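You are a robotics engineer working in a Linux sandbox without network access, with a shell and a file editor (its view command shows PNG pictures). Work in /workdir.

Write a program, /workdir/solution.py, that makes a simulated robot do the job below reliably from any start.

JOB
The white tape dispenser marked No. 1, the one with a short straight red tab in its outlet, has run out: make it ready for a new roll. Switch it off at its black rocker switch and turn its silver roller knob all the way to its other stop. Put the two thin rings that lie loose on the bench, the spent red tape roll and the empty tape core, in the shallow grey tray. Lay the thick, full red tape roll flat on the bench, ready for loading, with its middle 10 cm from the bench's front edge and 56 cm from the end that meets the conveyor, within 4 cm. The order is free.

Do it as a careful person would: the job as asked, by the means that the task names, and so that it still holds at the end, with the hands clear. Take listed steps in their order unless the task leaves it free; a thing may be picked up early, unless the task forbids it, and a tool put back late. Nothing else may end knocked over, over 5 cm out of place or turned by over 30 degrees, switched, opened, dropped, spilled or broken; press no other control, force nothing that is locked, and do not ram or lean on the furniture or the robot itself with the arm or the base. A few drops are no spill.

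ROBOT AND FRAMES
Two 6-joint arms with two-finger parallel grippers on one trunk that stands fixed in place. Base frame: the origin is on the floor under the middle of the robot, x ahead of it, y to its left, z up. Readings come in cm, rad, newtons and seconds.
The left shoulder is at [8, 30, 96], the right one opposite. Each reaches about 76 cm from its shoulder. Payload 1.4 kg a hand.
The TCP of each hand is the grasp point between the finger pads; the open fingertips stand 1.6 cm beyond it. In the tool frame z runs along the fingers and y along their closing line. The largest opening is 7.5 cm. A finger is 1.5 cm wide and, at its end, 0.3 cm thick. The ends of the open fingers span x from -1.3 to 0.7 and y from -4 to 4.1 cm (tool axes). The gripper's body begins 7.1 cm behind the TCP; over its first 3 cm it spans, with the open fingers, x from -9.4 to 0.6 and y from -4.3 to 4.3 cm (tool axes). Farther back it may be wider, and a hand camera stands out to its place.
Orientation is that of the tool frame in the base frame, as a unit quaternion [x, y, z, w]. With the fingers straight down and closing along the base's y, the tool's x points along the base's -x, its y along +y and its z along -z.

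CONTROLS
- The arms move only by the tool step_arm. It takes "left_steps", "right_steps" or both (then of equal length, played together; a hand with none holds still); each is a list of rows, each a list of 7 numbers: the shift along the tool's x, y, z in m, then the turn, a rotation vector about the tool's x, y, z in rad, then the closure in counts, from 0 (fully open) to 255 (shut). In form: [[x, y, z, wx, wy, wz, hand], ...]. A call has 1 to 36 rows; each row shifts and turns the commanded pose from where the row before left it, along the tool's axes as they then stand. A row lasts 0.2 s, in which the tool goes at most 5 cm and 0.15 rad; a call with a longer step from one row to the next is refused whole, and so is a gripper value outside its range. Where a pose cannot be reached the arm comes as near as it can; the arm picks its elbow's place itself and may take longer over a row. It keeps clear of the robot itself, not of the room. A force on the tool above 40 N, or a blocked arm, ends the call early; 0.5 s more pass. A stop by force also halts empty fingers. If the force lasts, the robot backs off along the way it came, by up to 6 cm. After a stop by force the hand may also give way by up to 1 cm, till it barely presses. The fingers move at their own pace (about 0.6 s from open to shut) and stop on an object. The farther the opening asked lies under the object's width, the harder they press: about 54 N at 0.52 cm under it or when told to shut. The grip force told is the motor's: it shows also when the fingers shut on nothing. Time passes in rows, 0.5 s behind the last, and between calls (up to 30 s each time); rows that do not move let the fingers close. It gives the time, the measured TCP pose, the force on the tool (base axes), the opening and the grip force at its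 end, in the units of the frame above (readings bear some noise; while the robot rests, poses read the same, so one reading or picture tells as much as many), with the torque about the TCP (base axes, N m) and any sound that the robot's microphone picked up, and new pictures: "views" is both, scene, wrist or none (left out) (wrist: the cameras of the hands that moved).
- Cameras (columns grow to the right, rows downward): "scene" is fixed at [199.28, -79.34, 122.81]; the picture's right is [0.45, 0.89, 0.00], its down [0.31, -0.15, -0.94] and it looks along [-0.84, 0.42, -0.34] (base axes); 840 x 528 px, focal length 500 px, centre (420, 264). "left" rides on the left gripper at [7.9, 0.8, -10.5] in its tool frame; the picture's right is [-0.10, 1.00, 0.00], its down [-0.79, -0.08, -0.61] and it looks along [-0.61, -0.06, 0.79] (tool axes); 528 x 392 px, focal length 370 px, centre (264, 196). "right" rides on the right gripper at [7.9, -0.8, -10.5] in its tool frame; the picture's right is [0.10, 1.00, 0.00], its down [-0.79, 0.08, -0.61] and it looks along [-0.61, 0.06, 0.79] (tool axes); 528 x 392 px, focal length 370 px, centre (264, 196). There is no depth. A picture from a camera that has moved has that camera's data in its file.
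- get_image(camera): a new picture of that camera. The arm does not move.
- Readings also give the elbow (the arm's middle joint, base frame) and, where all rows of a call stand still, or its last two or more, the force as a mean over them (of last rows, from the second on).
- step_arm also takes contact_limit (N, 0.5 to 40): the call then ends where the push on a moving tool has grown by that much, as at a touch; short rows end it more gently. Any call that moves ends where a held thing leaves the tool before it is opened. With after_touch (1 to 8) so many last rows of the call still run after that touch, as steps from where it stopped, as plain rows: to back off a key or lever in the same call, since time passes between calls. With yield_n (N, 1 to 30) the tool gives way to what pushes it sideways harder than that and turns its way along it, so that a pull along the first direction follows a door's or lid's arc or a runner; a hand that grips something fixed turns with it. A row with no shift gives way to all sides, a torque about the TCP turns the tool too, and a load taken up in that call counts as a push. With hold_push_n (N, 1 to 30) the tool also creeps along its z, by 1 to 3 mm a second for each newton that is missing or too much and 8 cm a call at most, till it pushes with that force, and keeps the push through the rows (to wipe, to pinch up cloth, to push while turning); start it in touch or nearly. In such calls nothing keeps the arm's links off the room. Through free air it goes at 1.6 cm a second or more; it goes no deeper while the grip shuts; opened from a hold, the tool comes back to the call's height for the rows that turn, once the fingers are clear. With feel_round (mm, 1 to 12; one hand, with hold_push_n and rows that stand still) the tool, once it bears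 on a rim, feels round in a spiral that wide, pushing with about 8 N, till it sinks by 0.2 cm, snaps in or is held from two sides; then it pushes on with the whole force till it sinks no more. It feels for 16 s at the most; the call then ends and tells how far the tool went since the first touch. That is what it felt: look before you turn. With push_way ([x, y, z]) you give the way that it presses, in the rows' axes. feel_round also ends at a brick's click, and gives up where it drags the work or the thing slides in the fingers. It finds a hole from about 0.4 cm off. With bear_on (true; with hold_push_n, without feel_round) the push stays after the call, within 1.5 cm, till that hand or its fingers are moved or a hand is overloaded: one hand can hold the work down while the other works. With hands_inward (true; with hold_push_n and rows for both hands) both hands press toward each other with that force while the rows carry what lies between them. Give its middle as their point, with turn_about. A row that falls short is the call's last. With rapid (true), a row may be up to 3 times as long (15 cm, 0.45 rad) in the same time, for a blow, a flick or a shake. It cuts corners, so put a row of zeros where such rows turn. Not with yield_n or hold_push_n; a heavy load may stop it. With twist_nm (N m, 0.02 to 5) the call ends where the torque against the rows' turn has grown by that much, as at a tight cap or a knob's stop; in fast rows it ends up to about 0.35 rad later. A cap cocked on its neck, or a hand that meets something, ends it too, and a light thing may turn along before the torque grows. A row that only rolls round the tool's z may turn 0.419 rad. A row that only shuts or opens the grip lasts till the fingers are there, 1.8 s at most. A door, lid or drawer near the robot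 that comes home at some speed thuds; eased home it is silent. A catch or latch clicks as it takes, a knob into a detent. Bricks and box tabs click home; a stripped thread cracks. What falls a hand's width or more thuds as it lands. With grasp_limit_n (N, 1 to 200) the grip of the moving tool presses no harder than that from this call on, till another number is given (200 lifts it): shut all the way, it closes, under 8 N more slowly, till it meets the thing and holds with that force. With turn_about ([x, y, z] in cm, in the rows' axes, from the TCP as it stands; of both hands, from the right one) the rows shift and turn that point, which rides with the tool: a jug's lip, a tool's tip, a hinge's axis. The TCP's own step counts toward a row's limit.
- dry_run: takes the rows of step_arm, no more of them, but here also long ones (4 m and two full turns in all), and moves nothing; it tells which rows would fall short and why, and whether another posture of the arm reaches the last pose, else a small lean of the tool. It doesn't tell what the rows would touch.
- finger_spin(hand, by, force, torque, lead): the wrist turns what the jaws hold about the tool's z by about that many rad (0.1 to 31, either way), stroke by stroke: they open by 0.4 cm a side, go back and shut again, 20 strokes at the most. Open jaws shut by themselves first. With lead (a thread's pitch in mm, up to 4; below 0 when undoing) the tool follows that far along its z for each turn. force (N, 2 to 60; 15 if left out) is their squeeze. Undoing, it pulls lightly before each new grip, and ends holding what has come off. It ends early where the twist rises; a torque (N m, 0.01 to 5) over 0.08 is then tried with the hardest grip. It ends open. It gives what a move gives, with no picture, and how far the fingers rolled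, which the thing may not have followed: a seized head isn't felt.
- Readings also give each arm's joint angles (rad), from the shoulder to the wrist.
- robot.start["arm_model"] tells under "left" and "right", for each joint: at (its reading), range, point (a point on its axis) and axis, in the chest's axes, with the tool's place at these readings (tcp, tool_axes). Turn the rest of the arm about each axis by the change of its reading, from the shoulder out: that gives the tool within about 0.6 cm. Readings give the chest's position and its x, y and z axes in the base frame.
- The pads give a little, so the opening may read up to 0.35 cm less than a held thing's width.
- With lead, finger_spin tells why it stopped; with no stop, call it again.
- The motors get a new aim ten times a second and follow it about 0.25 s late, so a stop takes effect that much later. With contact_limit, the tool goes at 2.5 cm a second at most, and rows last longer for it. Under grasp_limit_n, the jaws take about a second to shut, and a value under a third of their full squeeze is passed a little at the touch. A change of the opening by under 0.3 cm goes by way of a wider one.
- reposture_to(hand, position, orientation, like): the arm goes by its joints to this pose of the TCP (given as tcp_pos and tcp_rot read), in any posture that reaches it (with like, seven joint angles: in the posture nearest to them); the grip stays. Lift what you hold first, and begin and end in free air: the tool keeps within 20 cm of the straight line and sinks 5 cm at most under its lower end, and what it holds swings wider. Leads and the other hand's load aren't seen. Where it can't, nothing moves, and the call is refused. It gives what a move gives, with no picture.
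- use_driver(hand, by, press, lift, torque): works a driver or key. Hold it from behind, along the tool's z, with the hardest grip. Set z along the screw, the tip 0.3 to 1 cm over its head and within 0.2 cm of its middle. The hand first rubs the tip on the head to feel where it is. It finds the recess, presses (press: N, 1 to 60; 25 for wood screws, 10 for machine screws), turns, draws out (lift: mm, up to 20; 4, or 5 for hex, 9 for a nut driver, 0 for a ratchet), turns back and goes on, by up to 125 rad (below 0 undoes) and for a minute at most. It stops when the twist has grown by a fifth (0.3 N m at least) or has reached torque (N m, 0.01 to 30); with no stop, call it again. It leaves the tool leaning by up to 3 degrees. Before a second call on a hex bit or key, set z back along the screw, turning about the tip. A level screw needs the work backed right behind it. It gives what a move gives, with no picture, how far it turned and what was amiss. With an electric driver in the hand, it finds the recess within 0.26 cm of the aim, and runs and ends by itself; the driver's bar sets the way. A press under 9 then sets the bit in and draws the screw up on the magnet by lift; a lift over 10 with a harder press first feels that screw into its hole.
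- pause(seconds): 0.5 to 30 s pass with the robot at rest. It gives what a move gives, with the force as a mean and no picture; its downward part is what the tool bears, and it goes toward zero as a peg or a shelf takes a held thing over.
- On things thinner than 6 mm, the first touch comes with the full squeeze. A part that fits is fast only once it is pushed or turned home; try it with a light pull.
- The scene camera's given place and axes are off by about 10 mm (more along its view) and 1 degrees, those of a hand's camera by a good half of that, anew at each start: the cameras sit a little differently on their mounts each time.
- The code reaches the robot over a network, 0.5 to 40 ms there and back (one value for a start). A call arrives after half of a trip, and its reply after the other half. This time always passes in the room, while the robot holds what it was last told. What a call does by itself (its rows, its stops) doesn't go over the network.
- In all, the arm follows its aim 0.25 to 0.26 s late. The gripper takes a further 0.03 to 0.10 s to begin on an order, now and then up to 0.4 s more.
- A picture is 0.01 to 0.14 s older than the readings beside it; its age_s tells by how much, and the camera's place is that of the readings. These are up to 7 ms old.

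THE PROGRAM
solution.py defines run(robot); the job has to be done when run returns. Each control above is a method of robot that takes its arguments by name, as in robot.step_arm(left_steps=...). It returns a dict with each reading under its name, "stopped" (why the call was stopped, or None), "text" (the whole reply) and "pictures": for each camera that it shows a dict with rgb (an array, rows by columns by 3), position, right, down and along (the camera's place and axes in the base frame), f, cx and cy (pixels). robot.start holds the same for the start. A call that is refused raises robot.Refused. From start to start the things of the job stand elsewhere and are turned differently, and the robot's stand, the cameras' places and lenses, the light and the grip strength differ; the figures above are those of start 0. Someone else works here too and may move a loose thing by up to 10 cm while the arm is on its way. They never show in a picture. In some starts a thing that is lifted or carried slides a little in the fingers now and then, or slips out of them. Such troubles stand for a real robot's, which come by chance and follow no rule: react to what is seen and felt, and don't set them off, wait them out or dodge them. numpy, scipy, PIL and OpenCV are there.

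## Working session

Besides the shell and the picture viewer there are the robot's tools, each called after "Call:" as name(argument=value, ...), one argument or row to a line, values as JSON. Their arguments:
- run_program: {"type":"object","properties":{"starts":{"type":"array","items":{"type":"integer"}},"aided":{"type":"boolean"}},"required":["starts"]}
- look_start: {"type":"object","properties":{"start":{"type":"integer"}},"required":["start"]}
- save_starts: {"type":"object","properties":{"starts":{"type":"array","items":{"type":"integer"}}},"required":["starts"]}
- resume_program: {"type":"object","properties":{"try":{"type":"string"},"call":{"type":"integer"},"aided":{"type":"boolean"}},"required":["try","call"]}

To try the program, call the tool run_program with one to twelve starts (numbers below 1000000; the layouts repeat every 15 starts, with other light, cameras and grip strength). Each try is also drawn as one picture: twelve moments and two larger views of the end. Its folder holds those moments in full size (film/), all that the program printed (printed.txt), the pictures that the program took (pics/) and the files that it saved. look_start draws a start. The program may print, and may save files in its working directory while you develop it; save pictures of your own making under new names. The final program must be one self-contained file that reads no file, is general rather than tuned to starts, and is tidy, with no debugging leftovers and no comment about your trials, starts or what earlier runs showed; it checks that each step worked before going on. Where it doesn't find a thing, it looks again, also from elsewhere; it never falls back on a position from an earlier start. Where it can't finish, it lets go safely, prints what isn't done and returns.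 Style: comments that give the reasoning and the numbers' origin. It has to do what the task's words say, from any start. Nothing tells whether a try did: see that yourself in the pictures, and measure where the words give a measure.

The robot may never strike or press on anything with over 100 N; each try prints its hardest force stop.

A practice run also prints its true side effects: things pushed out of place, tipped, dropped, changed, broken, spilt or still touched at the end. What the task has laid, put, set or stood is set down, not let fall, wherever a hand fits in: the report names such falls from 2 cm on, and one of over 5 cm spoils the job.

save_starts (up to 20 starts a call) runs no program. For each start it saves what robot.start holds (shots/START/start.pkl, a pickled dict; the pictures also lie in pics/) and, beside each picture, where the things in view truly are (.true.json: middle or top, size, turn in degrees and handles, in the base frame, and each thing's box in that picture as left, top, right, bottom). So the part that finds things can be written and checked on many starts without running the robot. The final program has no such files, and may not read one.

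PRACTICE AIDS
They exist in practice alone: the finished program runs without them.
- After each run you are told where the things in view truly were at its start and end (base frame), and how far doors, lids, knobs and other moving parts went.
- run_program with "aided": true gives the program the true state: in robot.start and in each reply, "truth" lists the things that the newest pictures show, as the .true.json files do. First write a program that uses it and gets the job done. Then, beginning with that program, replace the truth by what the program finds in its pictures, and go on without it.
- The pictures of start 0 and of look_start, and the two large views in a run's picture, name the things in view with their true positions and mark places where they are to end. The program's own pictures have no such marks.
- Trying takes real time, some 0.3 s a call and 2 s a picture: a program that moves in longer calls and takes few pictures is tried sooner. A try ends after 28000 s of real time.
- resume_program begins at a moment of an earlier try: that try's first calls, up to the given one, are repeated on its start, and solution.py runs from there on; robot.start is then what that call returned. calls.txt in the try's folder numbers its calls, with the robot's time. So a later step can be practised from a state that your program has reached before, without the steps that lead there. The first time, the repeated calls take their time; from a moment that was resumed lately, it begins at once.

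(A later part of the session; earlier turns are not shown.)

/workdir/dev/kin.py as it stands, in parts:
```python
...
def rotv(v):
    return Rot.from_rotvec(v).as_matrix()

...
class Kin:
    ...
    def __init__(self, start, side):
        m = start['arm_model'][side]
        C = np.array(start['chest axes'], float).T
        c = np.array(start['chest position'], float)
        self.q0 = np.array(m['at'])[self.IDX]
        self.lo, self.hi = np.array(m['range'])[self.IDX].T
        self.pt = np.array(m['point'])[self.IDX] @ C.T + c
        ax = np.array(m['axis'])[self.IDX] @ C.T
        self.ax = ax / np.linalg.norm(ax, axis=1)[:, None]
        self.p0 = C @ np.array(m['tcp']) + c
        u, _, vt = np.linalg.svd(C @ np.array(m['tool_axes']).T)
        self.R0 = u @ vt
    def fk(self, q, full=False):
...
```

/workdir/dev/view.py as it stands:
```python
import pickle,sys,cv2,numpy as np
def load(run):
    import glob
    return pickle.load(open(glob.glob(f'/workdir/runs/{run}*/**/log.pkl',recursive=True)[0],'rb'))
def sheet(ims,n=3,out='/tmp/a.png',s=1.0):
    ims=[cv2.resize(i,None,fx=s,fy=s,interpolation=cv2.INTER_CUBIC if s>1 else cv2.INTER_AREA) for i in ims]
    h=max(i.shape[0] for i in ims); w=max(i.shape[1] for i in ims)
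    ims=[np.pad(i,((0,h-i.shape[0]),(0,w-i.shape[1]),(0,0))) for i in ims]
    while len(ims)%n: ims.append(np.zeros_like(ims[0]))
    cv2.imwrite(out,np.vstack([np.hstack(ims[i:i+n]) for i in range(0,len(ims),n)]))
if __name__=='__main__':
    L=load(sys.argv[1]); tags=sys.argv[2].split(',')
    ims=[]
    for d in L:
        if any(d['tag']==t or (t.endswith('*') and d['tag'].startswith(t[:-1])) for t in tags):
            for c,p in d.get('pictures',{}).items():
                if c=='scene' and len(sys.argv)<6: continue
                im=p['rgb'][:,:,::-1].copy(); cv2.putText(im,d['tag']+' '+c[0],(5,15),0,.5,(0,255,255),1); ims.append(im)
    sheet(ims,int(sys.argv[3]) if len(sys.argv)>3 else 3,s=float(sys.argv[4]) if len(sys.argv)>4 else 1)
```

View /tmp/a.png

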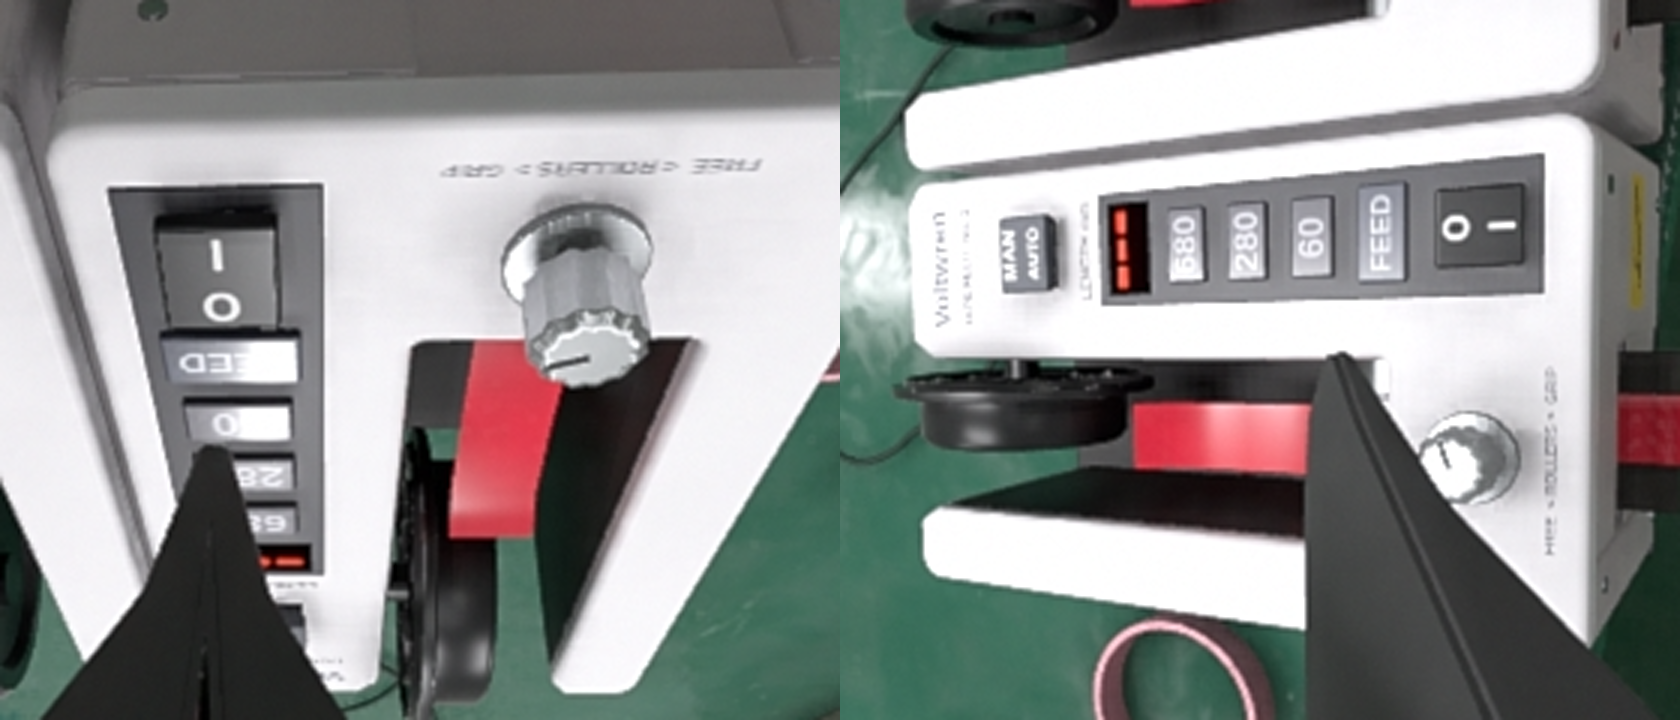

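```bash
cd /workdir/dev; cat > pnp0.py <<'E'
from view import *
from kin import *
L={d['tag']:d for d in load('002')}
def cam(p): return np.array(p['position']),np.array([p['right'],p['down'],p['along']]).T
def proj(c,R,X):
    Y=(X-c)@R; return Y[:,:2]/Y[:,2:]*369.9+[264,196]
p=L['r6']['pictures']['right']; c,R=cam(p)
X=np.array([[51.2,-31.1,94.1],[53.7,-30.7,93.8],[55.6,-30.5,93.8],[57.5,-30.2,93.8],[59.4,-30.0,93.8],[64.8,-29.3,94.1],[50.8,-25.3,95.8],[65,-9,80],[52.6,-39.3,95.8]])
z=lambda x,y:((x-840+.5)/3+190-.5,(y+.5)/3+60-.5)
U=np.array([z(1480,226),z(1383,232),z(1313,238),z(1247,241),z(1185,245),z(1024,254),z(1451,468),(246.5,297),(340,16)])+.5
print(proj(c,R,X)-U)
def f(x): return (proj(c+x[:3],rotv(x[3:])@R,X)-U).ravel()
s=least_squares(f,np.zeros(6)); print(s.x[:3],np.degrees(s.x[3:]),np.round(s.fun,1))
c2,R2=c+s.x[:3],rotv(s.x[3:])@R
# rectify
u=np.array([np.cos(np.radians(8)),np.sin(np.radians(8)),0]);v=np.array([-u[1],u[0],0])
g=np.mgrid[-6:20:1/40,-5:13:1/40]
P=np.array([51.2,-31.1,93.45])+g[0].reshape(-1,1)*u+g[1].reshape(-1,1)*v
m=(proj(c2,R2,P)-.5).reshape(*g.shape[1:],2).astype('f4')
im=cv2.remap(p['rgb'][:,:,::-1].copy(),m,None,cv2.INTER_CUBIC).transpose(1,0,2).copy()
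for i in range(-6,20):
    cv2.line(im,((i+6)*40,0),((i+6)*40,8),(0,0,255),1); cv2.putText(im,str(i),((i+6)*40,20),0,.4,(0,0,255),1)
for i in range(-5,13):
    cv2.line(im,(0,(i+5)*40),(8,(i+5)*40),(0,0,255),1); cv2.putText(im,str(i),(10,(i+5)*40),0,.4,(0,0,255),1)
cv2.imwrite('/tmp/a.png',im)
E
python3 pnp0.py
```

```text
[[ 2.5074885  -1.39048592]
 [ 1.89424217 -0.53627911]
 [ 1.74007097 -1.94960243]
 [ 1.64162456 -1.20500739]
 [ 1.74625568 -2.06227301]
 [ 1.57768661 -2.54555856]
 [ 0.80452311 -2.02622933]
 [50.52263479 -2.10604475]
 [57.27379476 -5.45671619]]
[13.78119744  0.77758109  5.13081173] [-0.59277396 26.26942217 -6.72159142] [-13.   -5.2 -10.   -1.9  -8.   -1.2  -7.1   1.6  -7.2   2.9 -11.6   8.6
   4.5 -18.7  12.7   3.4  39.5  11.8]
```

View /tmp/a.png

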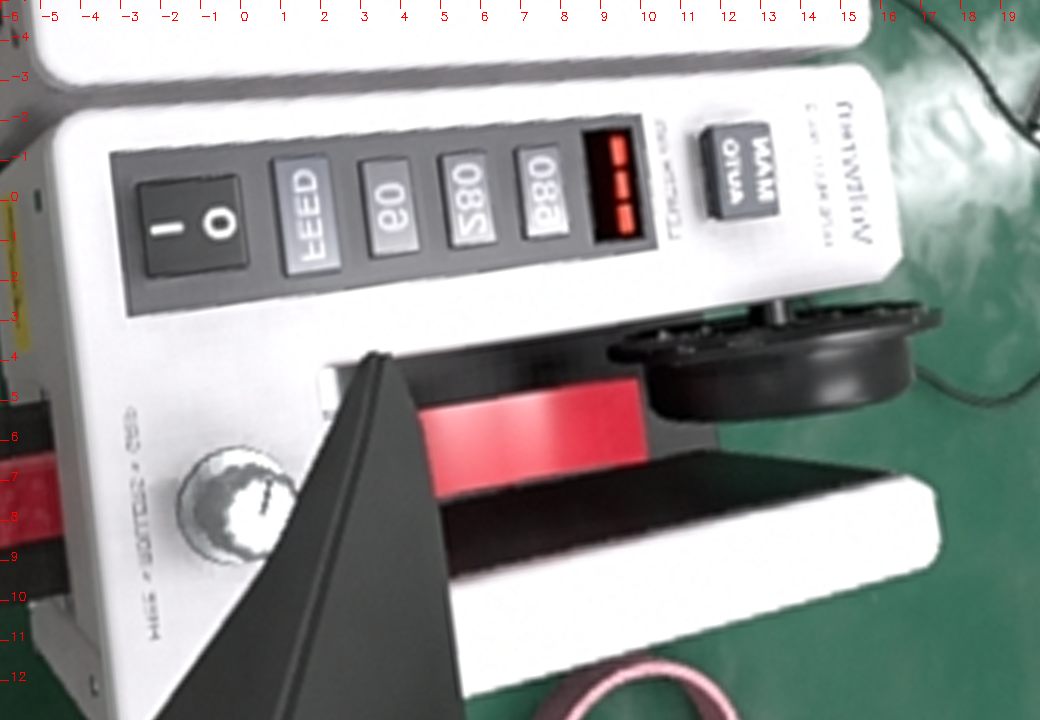

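```bash
cd /workdir/dev; sed -i 's/(246.5,297),(340,16)/(302,297),(397,16)/' pnp0.py; python3 pnp0.py
cat > ov.py <<'E'
from view import *
from kin import *
import sys
L=load(sys.argv[1]); tags=sys.argv[2].split(',')
def cam(p): return np.array(p['position']),np.array([p['right'],p['down'],p['along']]).T
def proj(c,R,X):
    Y=(X-c)@R; Y=Y[Y[:,2]>1]; return Y[:,:2]/Y[:,2:]*369.9+[264,196]
T={}
for d in L:
    for t in d.get('truth',[]): T.setdefault(t['name'],t)
ims=[]
for d in L:
  if d['tag'] in tags:
    for cn,p in d['pictures'].items():
        if cn=='scene': continue
        im=p['rgb'][:,:,::-1].copy(); c,R=cam(p)
        a=np.linspace(0,6.28,40)
        for n,t in T.items():
            if 'roll' in n.split() or 'core' in n:
                X=np.array(t['centre'])+np.c_[np.cos(a)*t['size'][0]/2,np.sin(a)*t['size'][0]/2,0*a+1]
            elif 'handles' in t: X=np.array([t['centre']])
            elif 'bench' in n:
                x0,y0=t['top'][0]-54,t['top'][1]-53; s=np.arange(0,120,2.)
                X=np.r_[np.c_[x0+0*s,y0+s,78+0*s],np.c_[x0+s,y0+0*s,78+0*s]]
            else: continue
            for u in proj(c,R,X): cv2.circle(im,tuple(np.round(u-.5).astype(int).tolist()),1,(255,255,0),-1)
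        cv2.putText(im,d['tag'],(5,15),0,.5,(0,255,255),1); ims.append(im)
sheet(ims,3,'/tmp/b.png')
E
python3 ov.py 002 r0,r3,r8,l0,l2,l3
```

```text
[[ 2.5074885  -1.39048592]
 [ 1.89424217 -0.53627911]
 [ 1.74007097 -1.94960243]
 [ 1.64162456 -1.20500739]
 [ 1.74625568 -2.06227301]
 [ 1.57768661 -2.54555856]
 [ 0.80452311 -2.02622933]
 [-4.97736521 -2.10604475]
 [ 0.27379476 -5.45671619]]
[-0.58800379 -0.12936638 -0.08486695] [ 0.05275727 -0.94664994 -0.41467474] [ 0.7  0.5  0.5  1.5  0.7  0.2  0.9  1.1  1.3  0.3  2.   0.1 -0.8 -0.3
 -2.4 -0.5 -2.9 -2.5]
```

View /tmp/a.png

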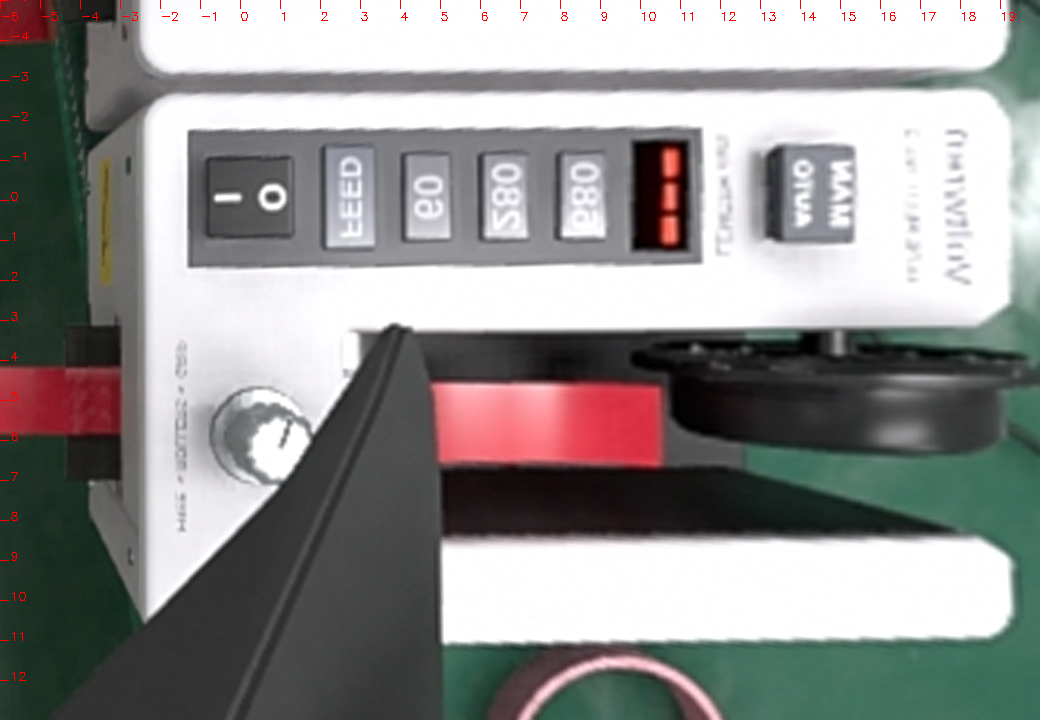

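View /tmp/b.png

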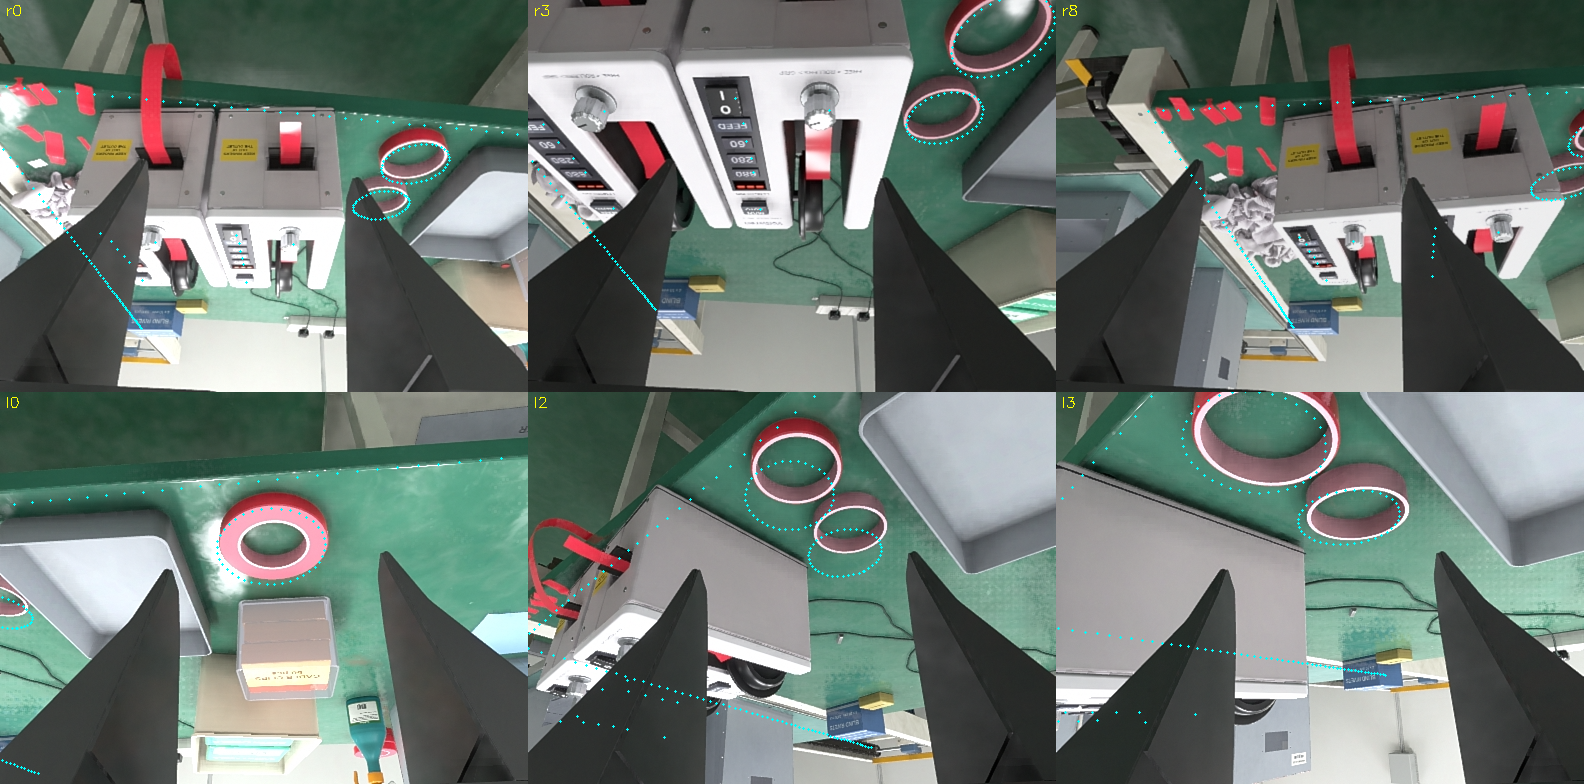

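```bash
cd /workdir/dev; cat > fast.py <<'E'
from kin import *
import pickle, json
class Reach:
    def __init__(self, start, side):
        m=start['arm_model'][side]
        pt=np.array(m['point'])+start['chest position']; q=np.array(m['at'])
        T=np.array(m['tool_axes']).T; tcp=np.array(m['tcp'])+start['chest position']
        self.lo,self.hi=np.array(m['range']).T
        self.base=pt[0,:2]; self.sh=np.array([np.linalg.norm(pt[1,:2]-pt[0,:2]),pt[1,2]])
        up,fore=pt[3]-pt[1],pt[4]-pt[3]
        self.l1,self.l2=np.linalg.norm(up),np.linalg.norm(fore)
        self.bend0=q[3]-np.arccos(up@fore/self.l1/self.l2)
        w=pt[6]+T[:,2]*((pt[5]-pt[6])@T[:,2])
        self.wrist=T.T@(w-tcp); self.l3=np.linalg.norm(w-pt[4])
        print(vars(self))
    def solve(self,p,R):
        w=p+R@self.wrist
        d=w[...,:2]-self.base; r=np.linalg.norm(d,axis=-1); e=d/r[...,None]
        a=R[...,2]; y=R[...,1]; x=R[...,0]
        ar=(a[...,:2]*e).sum(-1); an=a[...,1]*e[...,0]-a[...,0]*e[...,1]
        lean=np.arctan2(ar,-a[...,2]); side=np.arcsin(np.clip(an,-1,1))
        yn=y[...,1]*e[...,0]-y[...,0]*e[...,1]; xn=x[...,1]*e[...,0]-x[...,0]*e[...,1]
        roll=np.arctan2(xn,yn)
        u=r-self.l3*np.sin(lean)-self.sh[0]; v=w[...,2]+self.l3*np.cos(lean)-self.sh[1]
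        D=np.hypot(u,v)
        bend=np.arccos(np.clip((D*D-self.l1**2-self.l2**2)/(2*self.l1*self.l2),-1,1))
        q2=np.pi/2-np.arctan2(v,u)-np.arctan2(self.l2*np.sin(bend),self.l1+self.l2*np.cos(bend))
        q3=bend+self.bend0; q4=np.pi-lean-q2-q3
        return dict(slack=self.l1+self.l2-D,q2=q2,q3=q3,q4=q4,side=side,roll=roll)
    def room(self,p,R):
        s=self.solve(p,R)
        return np.minimum.reduce([s['slack'],10*(self.hi[4]-np.abs(s['q4'])),10*(1.3-np.abs(s['side'])),10*(self.hi[6]-np.abs(s['roll'])),10*(self.hi[3]-s['q3']),10*(s['q2']-self.lo[1])])
def hand_points(w,camy):
    P=[]
    for s in (-1,1):
        P+=[(0.3,s*(w/2+.15),1.4,.2),(-0.3,s*(w/2+.3),0,.6),(-1.3,s*(w/2+.6),-1.8,.9),(-1.5,s*(w/2+1.2),-3.8,1.2),(-4,s*(w/2+1.2),-3.8,1.2),(-1,s*(w/2+1.8),-6,1.4),(-7,s*(w/2+1.8),-6,1.4),(-8.4,s*3.3,-8.3,1.3),(-.4,s*3.3,-8.3,1.3)]
    P+=[(8.6,camy,-11.4,2.3),(4,0,-12.5,1),(-4.4,0,-12,3.2),(-4.4,0,-17,3.5),(-4.4,0,-23,5)]
    return np.array(P)
def box_dist(X,c,yaw,size):
    cs,sn=np.cos(yaw),np.sin(yaw); d=X-c
    l=np.stack([d[...,0]*cs+d[...,1]*sn,-d[...,0]*sn+d[...,1]*cs,d[...,2]],-1)
    e=np.abs(l)-np.array(size)/2
    return np.linalg.norm(np.maximum(e,0),axis=-1)+np.minimum(e.max(-1),0)
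def truth(s):
    th={}
    for c in ['scene','right','left']:
        for t in json.load(open(f'/workdir/shots/{s}/pics/000_{c}.true.json'))['things']: th.setdefault(t['name'],t)
    return th
if __name__=='__main__':
    d=pickle.load(open('../shots/0/start.pkl','rb'))
    A=Reach(d,'left'); K=Kin(d,'left')
    for i in range(3):
        q=K.q0+np.random.randn(6)*.3; print(np.round(q,2),{k:round(float(v),2) for k,v in A.solve(*K.fk(q)).items()})
    g=np.array(np.meshgrid(np.arange(0,360,10),[1,-1],np.arange(-30,46,5),np.arange(0,41,5),indexing='ij')).reshape(4,-1).T
    az,fl,th,sg=np.radians(g[:,0]),g[:,1],np.radians(g[:,2]),np.radians(g[:,3])
    er=np.c_[np.cos(az),np.sin(az),0*az]; y=er*fl[:,None]; z=np.tile([0,0,-1.],(len(g),1)); x=np.cross(y,z)
    R=np.stack([x,y,z],-1)
    tang=np.cross([0,0,1],er)
    R=rotv(tang*sg[:,None])@R@rotv(np.outer(-th,[0,1,0]))
    print(R[(g==[90,1,30,0]).all(1)],R[(g==[180,1,0,30]).all(1)])
    for s in [0,3,8,9,10,11,14]:
        T=truth(s); b=T['bench dispenser corner']['top']; goal=np.array([b[0]-44,b[1]+3,78])
        tr=np.array(T['waste tray']['centre']); dc=np.array([b[0]-44.7,b[1]-13.9,85.7])
        boxes=[(dc,np.radians(8),(22.9,13.7,15.4))]+[(tr+o,0,sz) for o,sz in [((-13.2,0,0),(.6,20,5)),((13.2,0,0),(.6,20,5)),((0,9.7,0),(27,.6,5)),((0,-9.7,0),(27,.6,5))]]+[(np.array([b[0]-26.5,b[1]+42.5,83.5]),0,(12,13.5,11))]
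        print('start',s)
        for name,c,rad,w in [('spent',T['spent tape roll']['centre'],4,3),('core',T['empty tape core']['centre'],4,3),('trayR',tr+[-4.5,-4.5,0],4,1.5),('trayL',tr+[-4.5,4.5,0],4,1.5),('roll',T['tape roll']['centre'],5,5),('goal',goal,5,3.5)]:
            tip=np.array([c[0],c[1],78.5])+er*rad
            p=tip-R@[0.3,0,1.6]
            room=A.room(p,R)
            H=hand_points(w,.8); X=p[:,None]+np.einsum('nij,kj->nki',R,H[:,:3])
            cl=np.min([(box_dist(X,*bb)-H[:,3]).min(1) for bb in boxes],0)
            up=H[:,2]<-3; cl=np.minimum(cl,(X[:,up,2]-H[up,3]).min(1)-78)
            ok=(room>1.0)&(cl>1.2)
            out=[]
            for t in [-20,-10,0,10,20,30,40]:
                m=ok&(g[:,2]==t)
                if m.any():
                    i=np.flatnonzero(m)[np.argmin((g[:,3]-np.minimum(cl,3))[m])]; out.append(f'th{t}: sg{g[i,3]} az{g[i,0]} f{g[i,1]} c{cl[i]:.1f}')
            print('  ',name,' | '.join(out))
E
python3 fast.py
```

```text
{'lo': array([-2.58309, -1.53589,  0.     ,  0.03491, -1.53589,  0.03491,
       -2.05949]), 'hi': array([3.01942, 2.05949, 0.     , 3.05433, 1.53589, 3.10669, 2.05949]), 'base': array([ 5.99, 29.99]), 'sh': array([ 2.000025, 96.01    ]), 'l1': np.float64(26.399100363459365), 'l2': np.float64(25.22553864637979), 'bend0': np.float64(0.24023174711418438), 'wrist': array([-4.40159308e+00, -4.99994859e-03, -1.66223318e+01]), 'l3': np.float64(7.4044718216381415)}
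[-0.37  0.44  1.46  1.07  1.86 -0.28] {'slack': 9.33, 'q2': 0.44, 'q3': 1.46, 'q4': 1.07, 'side': 0.29, 'roll': 0.28}
[0.1  0.43 1.81 0.96 1.64 0.14] {'slack': 15.02, 'q2': 0.43, 'q3': 1.81, 'q4': 0.96, 'side': 0.06, 'roll': -0.14}
[ 0.65  1.01  1.52  0.71  1.97 -0.12] {'slack': 10.2, 'q2': 1.01, 'q3': 1.52, 'q4': 0.71, 'side': 0.39, 'roll': 0.12}
[[[-8.66025404e-01  6.12323400e-17  5.00000000e-01]
  [ 5.30287619e-17  1.00000000e+00 -3.06161700e-17]
  [-5.00000000e-01  0.00000000e+00 -8.66025404e-01]]] [[[-1.22464680e-16 -8.66025404e-01  5.00000000e-01]
  [-1.00000000e+00  1.06057524e-16 -6.12323400e-17]
  [ 0.00000000e+00 -5.00000000e-01 -8.66025404e-01]]]
start 0
   spent th-20: sg5 az120 f-1 c2.2 | th-10: sg10 az120 f-1 c2.1 | th0: sg15 az140 f-1 c3.7 | th10: sg15 az140 f-1 c3.4 | th20: sg15 az150 f-1 c3.6 | th30: sg0 az200 f-1 c3.2 | th40: sg0 az210 f-1 c2.8
   core th10: sg40 az170 f-1 c1.9 | th20: sg35 az170 f-1 c2.2 | th30: sg30 az180 f-1 c2.7 | th40: sg25 az190 f-1 c2.6
   trayR th-10: sg10 az160 f1 c1.6 | th0: sg10 az160 f1 c1.4 | th10: sg10 az150 f1 c1.7 | th20: sg10 az100 f1 c3.9 | th30: sg0 az90 f1 c3.1 | th40: sg0 az90 f1 c2.8
   trayL th10: sg5 az190 f-1 c1.2 | th20: sg0 az240 f-1 c3.5 | th30: sg0 az250 f-1 c3.2 | th40: sg0 az270 f-1 c2.8
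   roll th-20: sg0 az30 f-1 c2.9 | th-10: sg0 az30 f-1 c3.9 | th0: sg0 az140 f1 c4.7 | th10: sg0 az90 f1 c4.9 | th20: sg0 az60 f1 c3.5 | th30: sg0 az40 f1 c3.1 | th40: sg0 az30 f1 c2.8
   goal th-20: sg20 az130 f-1 c1.7 | th-10: sg25 az140 f-1 c2.2 | th0: sg20 az140 f-1 c1.6 | th10: sg20 az150 f-1 c2.1 | th20: sg20 az160 f-1 c2.6 | th30: sg15 az170 f-1 c1.9 | th40: sg0 az220 f-1 c2.8
start 3
   spent th-20: sg0 az110 f-1 c2.9 | th-10: sg0 az110 f-1 c3.0 | th0: sg5 az120 f-1 c3.3 | th10: sg10 az130 f-1 c3.2 | th20: sg5 az140 f-1 c3.3 | th30: sg0 az200 f-1 c3.8 | th40: sg0 az120 f1 c2.8
   core th-20: sg25 az130 f-1 c1.4 | th-10: sg25 az140 f-1 c2.2 | th0: sg25 az140 f-1 c1.2 | th10: sg25 az150 f-1 c1.6 | th20: sg25 az170 f-1 c3.1 | th30: sg20 az180 f-1 c3.3 | th40: sg10 az190 f-1 c2.9
   trayR th-10: sg0 az160 f1 c2.6 | th0: sg0 az160 f1 c2.3 | th10: sg0 az140 f1 c3.2 | th20: sg0 az80 f1 c3.1 | th30: sg0 az90 f1 c3.1 | th40: sg0 az90 f1 c2.8
   trayL th-10: sg0 az310 f1 c1.9 | th0: sg0 az190 f-1 c1.8 | th10: sg0 az220 f-1 c3.2 | th20: sg0 az240 f-1 c3.5 | th30: sg0 az250 f-1 c3.2 | th40: sg0 az270 f-1 c2.8
   roll th-20: sg0 az30 f-1 c2.9 | th-10: sg0 az30 f-1 c3.1 | th0: sg0 az120 f1 c3.3 | th10: sg0 az90 f1 c3.2 | th20: sg0 az80 f1 c4.1 | th30: sg0 az60 f1 c3.1 | th40: sg0 az50 f1 c2.8
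   goal th-20: sg5 az120 f-1 c1.4 | th-10: sg10 az130 f-1 c1.7 | th0: sg10 az130 f-1 c1.2 | th10: sg15 az160 f-1 c4.0 | th20: sg10 az170 f-1 c3.6 | th30: sg0 az210 f-1 c1.7 | th40: sg0 az220 f-1 c2.8
start 8
   spent th-20: sg0 az130 f-1 c2.9 | th-10: sg5 az130 f-1 c3.6 | th0: sg10 az130 f-1 c4.1 | th10: sg10 az140 f-1 c4.4 | th20: sg10 az130 f1 c3.1 | th30: sg0 az190 f-1 c4.1 | th40: sg0 az120 f1 c2.8
   core th-10: sg30 az140 f-1 c1.5 | th0: sg35 az160 f-1 c2.2 | th10: sg35 az170 f-1 c2.4 | th20: sg35 az170 f-1 c2.0 | th30: sg30 az180 f-1 c1.5
   trayR th20: sg25 az120 f1 c1.4 | th30: sg15 az110 f1 c2.1 | th40: sg0 az90 f1 c2.8
   trayL th30: sg5 az230 f-1 c1.6 | th40: sg0 az270 f-1 c2.8
   roll th-20: sg0 az200 f1 c2.9 | th-10: sg0 az200 f1 c3.9 | th0: sg0 az200 f1 c4.7 | th10: sg5 az160 f1 c4.6 | th20: sg0 az120 f1 c5.0 | th30: sg0 az80 f1 c4.9 | th40: sg0 az60 f1 c2.8
   goal th-20: sg10 az130 f-1 c2.2 | th-10: sg15 az140 f-1 c3.0 | th0: sg20 az150 f-1 c3.4 | th10: sg20 az150 f-1 c3.6 | th20: sg20 az150 f-1 c3.1 | th30: sg10 az200 f-1 c3.5 | th40: sg0 az210 f-1 c2.8
start 9
   spent th-20: sg0 az120 f-1 c2.9 | th-10: sg0 az130 f-1 c3.9 | th0: sg0 az130 f-1 c4.2 | th10: sg0 az130 f-1 c3.7 | th20: sg0 az150 f-1 c3.6 | th30: sg0 az140 f1 c3.6 | th40: sg0 az130 f1 c2.8
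   core th-20: sg15 az130 f-1 c2.1 | th-10: sg20 az140 f-1 c2.6 | th0: sg25 az150 f-1 c2.7 | th10: sg25 az160 f-1 c3.1 | th20: sg20 az170 f-1 c3.5 | th30: sg15 az190 f-1 c2.5 | th40: sg5 az200 f-1 c1.7
   trayR th-10: sg5 az160 f1 c2.1 | th0: sg0 az180 f1 c1.4 | th10: sg5 az130 f1 c3.4 | th20: sg0 az90 f1 c3.6 | th30: sg0 az90 f1 c3.1 | th40: sg0 az90 f1 c2.8
   trayL th0: sg0 az180 f-1 c1.4 | th10: sg0 az210 f-1 c2.6 | th20: sg0 az240 f-1 c3.5 | th30: sg0 az250 f-1 c3.2 | th40: sg0 az270 f-1 c2.8
   roll th-20: sg0 az190 f1 c2.9 | th-10: sg0 az180 f1 c3.9 | th0: sg0 az170 f1 c4.7 | th10: sg0 az130 f1 c4.9 | th20: sg0 az80 f1 c5.0 | th30: sg0 az60 f1 c3.9 | th40: sg0 az50 f1 c2.8
   goal th-20: sg0 az130 f-1 c2.6 | th-10: sg5 az130 f-1 c2.1 | th0: sg10 az150 f-1 c3.7 | th10: sg10 az160 f-1 c4.1 | th20: sg5 az180 f-1 c3.0 | th30: sg0 az220 f-1 c1.7 | th40: sg0 az220 f-1 c2.8
start 10
   spent th-20: sg20 az120 f-1 c1.8 | th-10: sg20 az120 f-1 c2.7 | th0: sg25 az130 f-1 c3.1 | th10: sg25 az140 f-1 c3.3 | th20: sg25 az170 f-1 c2.6 | th30: sg20 az190 f-1 c3.5 | th40: sg10 az200 f-1 c2.9
   core th40: sg40 az190 f-1 c1.6
   trayR th10: sg25 az130 f1 c1.2 | th20: sg20 az120 f1 c1.8 | th30: sg15 az100 f1 c2.8 | th40: sg0 az90 f1 c2.8
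   trayL th30: sg0 az230 f-1 c2.1 | th40: sg0 az270 f-1 c2.8
   roll th-20: sg0 az190 f1 c2.9 | th-10: sg0 az160 f-1 c3.9 | th0: sg0 az160 f-1 c4.7 | th10: sg5 az150 f1 c4.6 | th20: sg0 az110 f1 c5.0 | th30: sg0 az70 f1 c4.9 | th40: sg0 az50 f1 c2.8
   goal th-10: sg30 az140 f-1 c1.8 | th0: sg30 az140 f-1 c1.4 | th10: sg30 az150 f-1 c2.1 | th20: sg30 az160 f-1 c2.5 | th30: sg30 az160 f-1 c1.6 | th40: sg25 az210 f-1 c2.7
start 11
   spent th-20: sg0 az120 f-1 c2.9 | th-10: sg5 az120 f-1 c3.2 | th0: sg5 az120 f-1 c2.5 | th10: sg10 az140 f-1 c3.7 | th20: sg5 az160 f-1 c3.5 | th30: sg0 az210 f-1 c3.4 | th40: sg0 az210 f-1 c2.8
   core th-20: sg25 az130 f-1 c1.4 | th-10: sg25 az140 f-1 c2.2 | th0: sg25 az140 f-1 c1.2 | th10: sg25 az150 f-1 c1.6 | th20: sg25 az170 f-1 c3.1 | th30: sg20 az180 f-1 c3.3 | th40: sg10 az190 f-1 c2.9
   trayR th-10: sg0 az160 f1 c2.6 | th0: sg0 az160 f1 c2.3 | th10: sg0 az140 f1 c3.2 | th20: sg0 az80 f1 c3.1 | th30: sg0 az90 f1 c3.1 | th40: sg0 az90 f1 c2.8
   trayL th-10: sg0 az310 f1 c1.9 | th0: sg0 az190 f-1 c1.8 | th10: sg0 az220 f-1 c3.2 | th20: sg0 az240 f-1 c3.5 | th30: sg0 az250 f-1 c3.2 | th40: sg0 az270 f-1 c2.8
   roll th-20: sg0 az10 f-1 c2.9 | th-10: sg0 az10 f-1 c3.1 | th0: sg0 az20 f-1 c3.5 | th10: sg0 az20 f-1 c3.0 | th20: sg0 az60 f1 c3.5 | th30: sg0 az40 f1 c3.1 | th40: sg0 az30 f1 c2.8
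   goal th-20: sg5 az120 f-1 c1.4 | th-10: sg10 az130 f-1 c1.7 | th0: sg10 az130 f-1 c1.2 | th10: sg15 az160 f-1 c4.0 | th20: sg10 az170 f-1 c3.6 | th30: sg0 az210 f-1 c1.7 | th40: sg0 az220 f-1 c2.8
start 14
   spent th-20: sg0 az110 f-1 c2.9 | th-10: sg0 az120 f-1 c3.9 | th0: sg0 az120 f-1 c4.7 | th10: sg0 az110 f1 c3.3 | th20: sg0 az50 f1 c3.7 | th30: sg0 az60 f1 c3.4 | th40: sg0 az80 f1 c2.8
   core th-20: sg10 az120 f-1 c2.4 | th-10: sg15 az130 f-1 c3.0 | th0: sg20 az140 f-1 c3.5 | th10: sg20 az150 f-1 c3.7 | th20: sg20 az160 f-1 c3.2 | th30: sg10 az110 f1 c1.8 | th40: sg0 az100 f1 c2.7
   trayR th-20: sg0 az0 f-1 c1.7 | th-10: sg0 az10 f-1 c3.2 | th0: sg0 az120 f1 c4.1 | th10: sg0 az70 f1 c4.6 | th20: sg0 az50 f1 c3.0 | th30: sg0 az90 f1 c3.1 | th40: sg0 az90 f1 c2.8
   trayL th-10: sg0 az200 f-1 c2.6 | th0: sg0 az210 f-1 c3.0 | th10: sg0 az220 f-1 c3.2 | th20: sg0 az240 f-1 c3.5 | th30: sg0 az250 f-1 c3.2 | th40: sg0 az270 f-1 c2.8
   roll th-20: sg0 az0 f1 c2.9 | th-10: sg0 az0 f1 c3.9 | th0: sg0 az0 f1 c4.7 | th10: sg0 az0 f1 c4.9 | th20: sg0 az0 f1 c5.0 | th30: sg0 az10 f1 c4.9 | th40: sg0 az20 f1 c2.8
   goal th-20: sg0 az120 f-1 c2.9 | th-10: sg0 az120 f-1 c3.4 | th0: sg5 az130 f-1 c3.4 | th10: sg5 az140 f-1 c3.6 | th20: sg5 az150 f-1 c3.2 | th30: sg0 az120 f1 c2.4 | th40: sg0 az120 f1 c2.8
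```

```bash
cd /workdir/dev; cat > study2.py <<'E'
from fast import *
d=pickle.load(open('../shots/0/start.pkl','rb'))
g=np.array(np.meshgrid(np.arange(0,360,10),[1,-1],np.arange(-40,56,5),np.arange(0,56,5),indexing='ij')).reshape(4,-1).T
az,fl,th,sg=np.radians(g[:,0]),g[:,1],np.radians(g[:,2]),np.radians(g[:,3])
er=np.c_[np.cos(az),np.sin(az),0*az]; y=er*fl[:,None]; z=np.tile([0,0,-1.],(len(g),1)); x=np.cross(y,z)
R=np.stack([x,y,z],-1); tang=np.cross([0,0,1],er)
R=rotv(tang*sg[:,None])@R@rotv(np.outer(-th,[0,1,0]))
for side in ['left','right']:
  A=Reach(d,side)
  for s in [0,8,10]:
    T=truth(s); b=T['bench dispenser corner']['top']; goal=np.array([b[0]-44,b[1]+3,78])
    tr=np.array(T['waste tray']['centre']); dc=np.array([b[0]-44.7,b[1]-13.9,85.7])
    boxes=[(dc,np.radians(8),(22.9,13.7,15.4))]+[(tr+o,0,sz) for o,sz in [((-13.2,0,0),(.6,20,5)),((13.2,0,0),(.6,20,5)),((0,9.7,0),(27,.6,5)),((0,-9.7,0),(27,.6,5))]]+[(np.array([b[0]-26.5,b[1]+42.5,83.5]),0,(12,13.5,11))]
    print(side,'start',s)
    for name,c,rad,w in [('spent',T['spent tape roll']['centre'],4,2.5),('core',T['empty tape core']['centre'],4,2.5),('trayR',tr+[-4.5,-4.5,0],4,1.5),('goal',goal,5,3.5)]:
        tip=np.array([c[0],c[1],78.5])+er*rad
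        p=tip-R@[0.3,0,1.6]
        room=A.room(p,R)
        H=hand_points(w,.8 if side=='left' else -.8); X=p[:,None]+np.einsum('nij,kj->nki',R,H[:,:3])
        cl=np.min([(box_dist(X,*bb)-H[:,3]).min(1) for bb in boxes],0)
        up=H[:,2]<-3; cl=np.minimum(cl,(X[:,up,2]-H[up,3]).min(1)-78)
        ok=(room>0.7)&(cl>1.0)
        out=[]
        for t in [-30,-15,0,15,30,45]:
            m=ok&(g[:,2]==t)
            if m.any():
                i=np.flatnonzero(m)[np.argmin((g[:,3]-np.minimum(cl,3))[m])]; out.append(f'th{t}: sg{g[i,3]} az{g[i,0]} f{g[i,1]} c{cl[i]:.1f}')
        print('  ',name,' | '.join(out))
E
python3 study2.py | grep -v -e "^{" -e "^   *-2"
```

```text
left start 0
   spent th-30: sg5 az120 f-1 c1.6 | th-15: sg5 az120 f-1 c2.4 | th0: sg10 az120 f-1 c1.8 | th15: sg15 az150 f-1 c4.0 | th30: sg0 az200 f-1 c3.2 | th45: sg0 az200 f-1 c1.5
   core th-15: sg35 az140 f-1 c1.3 | th0: sg35 az150 f-1 c1.7 | th15: sg35 az160 f-1 c1.3 | th30: sg30 az180 f-1 c2.7 | th45: sg20 az190 f-1 c1.6
   trayR th-15: sg5 az170 f1 c1.5 | th0: sg10 az160 f1 c1.4 | th15: sg10 az120 f1 c3.3 | th30: sg0 az90 f1 c3.1 | th45: sg0 az80 f1 c1.5
   goal th-30: sg10 az120 f-1 c1.3 | th-15: sg20 az130 f-1 c1.4 | th0: sg20 az140 f-1 c1.6 | th15: sg20 az160 f-1 c3.3 | th30: sg15 az170 f-1 c1.9 | th45: sg0 az220 f-1 c1.5
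left start 8
   spent th-30: sg0 az130 f-1 c1.8 | th-15: sg5 az130 f-1 c3.2 | th0: sg10 az130 f-1 c4.2 | th15: sg10 az140 f-1 c4.0 | th30: sg0 az190 f-1 c4.2 | th45: sg0 az100 f1 c1.5
   core th-15: sg30 az140 f-1 c1.6 | th0: sg35 az160 f-1 c2.3 | th15: sg35 az170 f-1 c2.5 | th30: sg30 az180 f-1 c1.5
   trayR th15: sg30 az120 f1 c1.2 | th30: sg10 az120 f1 c1.7 | th45: sg0 az80 f1 c1.5
   goal th-30: sg10 az130 f-1 c1.3 | th-15: sg10 az130 f-1 c2.1 | th0: sg15 az170 f1 c1.9 | th15: sg20 az150 f-1 c3.6 | th30: sg10 az200 f-1 c3.5 | th45: sg0 az200 f-1 c1.5
left start 10
   spent th-15: sg20 az120 f-1 c2.3 | th0: sg25 az130 f-1 c3.2 | th15: sg25 az140 f-1 c3.4 | th30: sg20 az190 f-1 c3.5 | th45: sg0 az90 f1 c1.5
   core th15: sg50 az170 f-1 c1.1 | th30: sg45 az180 f-1 c1.5 | th45: sg35 az190 f-1 c1.3
   trayR th15: sg20 az130 f1 c1.4 | th30: sg15 az100 f1 c2.8 | th45: sg0 az80 f1 c1.5
   goal th-15: sg25 az130 f-1 c1.3 | th0: sg30 az170 f1 c1.5 | th15: sg30 az160 f-1 c2.7 | th30: sg30 az160 f-1 c1.6 | th45: sg10 az210 f-1 c1.6
right start 0
   spent th-30: sg0 az220 f1 c1.8 | th-15: sg0 az230 f1 c3.2 | th0: sg0 az180 f-1 c1.3 | th15: sg0 az190 f-1 c3.7 | th30: sg0 az200 f-1 c4.3 | th45: sg0 az120 f1 c1.5
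   core th15: sg20 az180 f-1 c2.6 | th30: sg5 az130 f1 c1.7 | th45: sg0 az110 f1 c1.5
   trayR th45: sg0 az110 f1 c1.3
   goal th-30: sg0 az230 f1 c1.5 | th-15: sg0 az230 f1 c1.2 | th0: sg10 az170 f1 c1.1 | th15: sg0 az200 f-1 c1.0 | th30: sg0 az210 f-1 c2.8 | th45: sg0 az130 f1 c1.5
right start 8
   spent th-30: sg0 az240 f1 c1.8 | th-15: sg5 az240 f1 c2.5 | th0: sg20 az190 f-1 c1.0 | th15: sg15 az200 f-1 c2.1 | th30: sg0 az130 f1 c3.7 | th45: sg0 az100 f1 c1.5
   core th15: sg40 az190 f-1 c1.3 | th30: sg50 az200 f-1 c1.0
   trayR 
   goal th-30: sg10 az230 f1 c1.3 | th0: sg40 az180 f1 c1.0 | th15: sg25 az190 f-1 c2.2 | th30: sg20 az210 f-1 c1.4 | th45: sg0 az130 f1 c1.5
right start 10
   spent th-30: sg0 az210 f1 c1.8 | th-15: sg20 az190 f1 c1.4 | th0: sg20 az160 f1 c2.6 | th15: sg5 az140 f1 c2.2 | th30: sg0 az120 f1 c3.1 | th45: sg0 az90 f1 c1.5
   core th0: sg45 az180 f-1 c1.1 | th15: sg30 az190 f-1 c2.1 | th45: sg0 az120 f1 c1.5
   trayR 
   goal th-30: sg0 az230 f1 c1.5 | th0: sg25 az170 f1 c1.2 | th15: sg15 az190 f-1 c2.3 | th30: sg0 az140 f1 c1.5 | th45: sg0 az130 f1 c1.5
```

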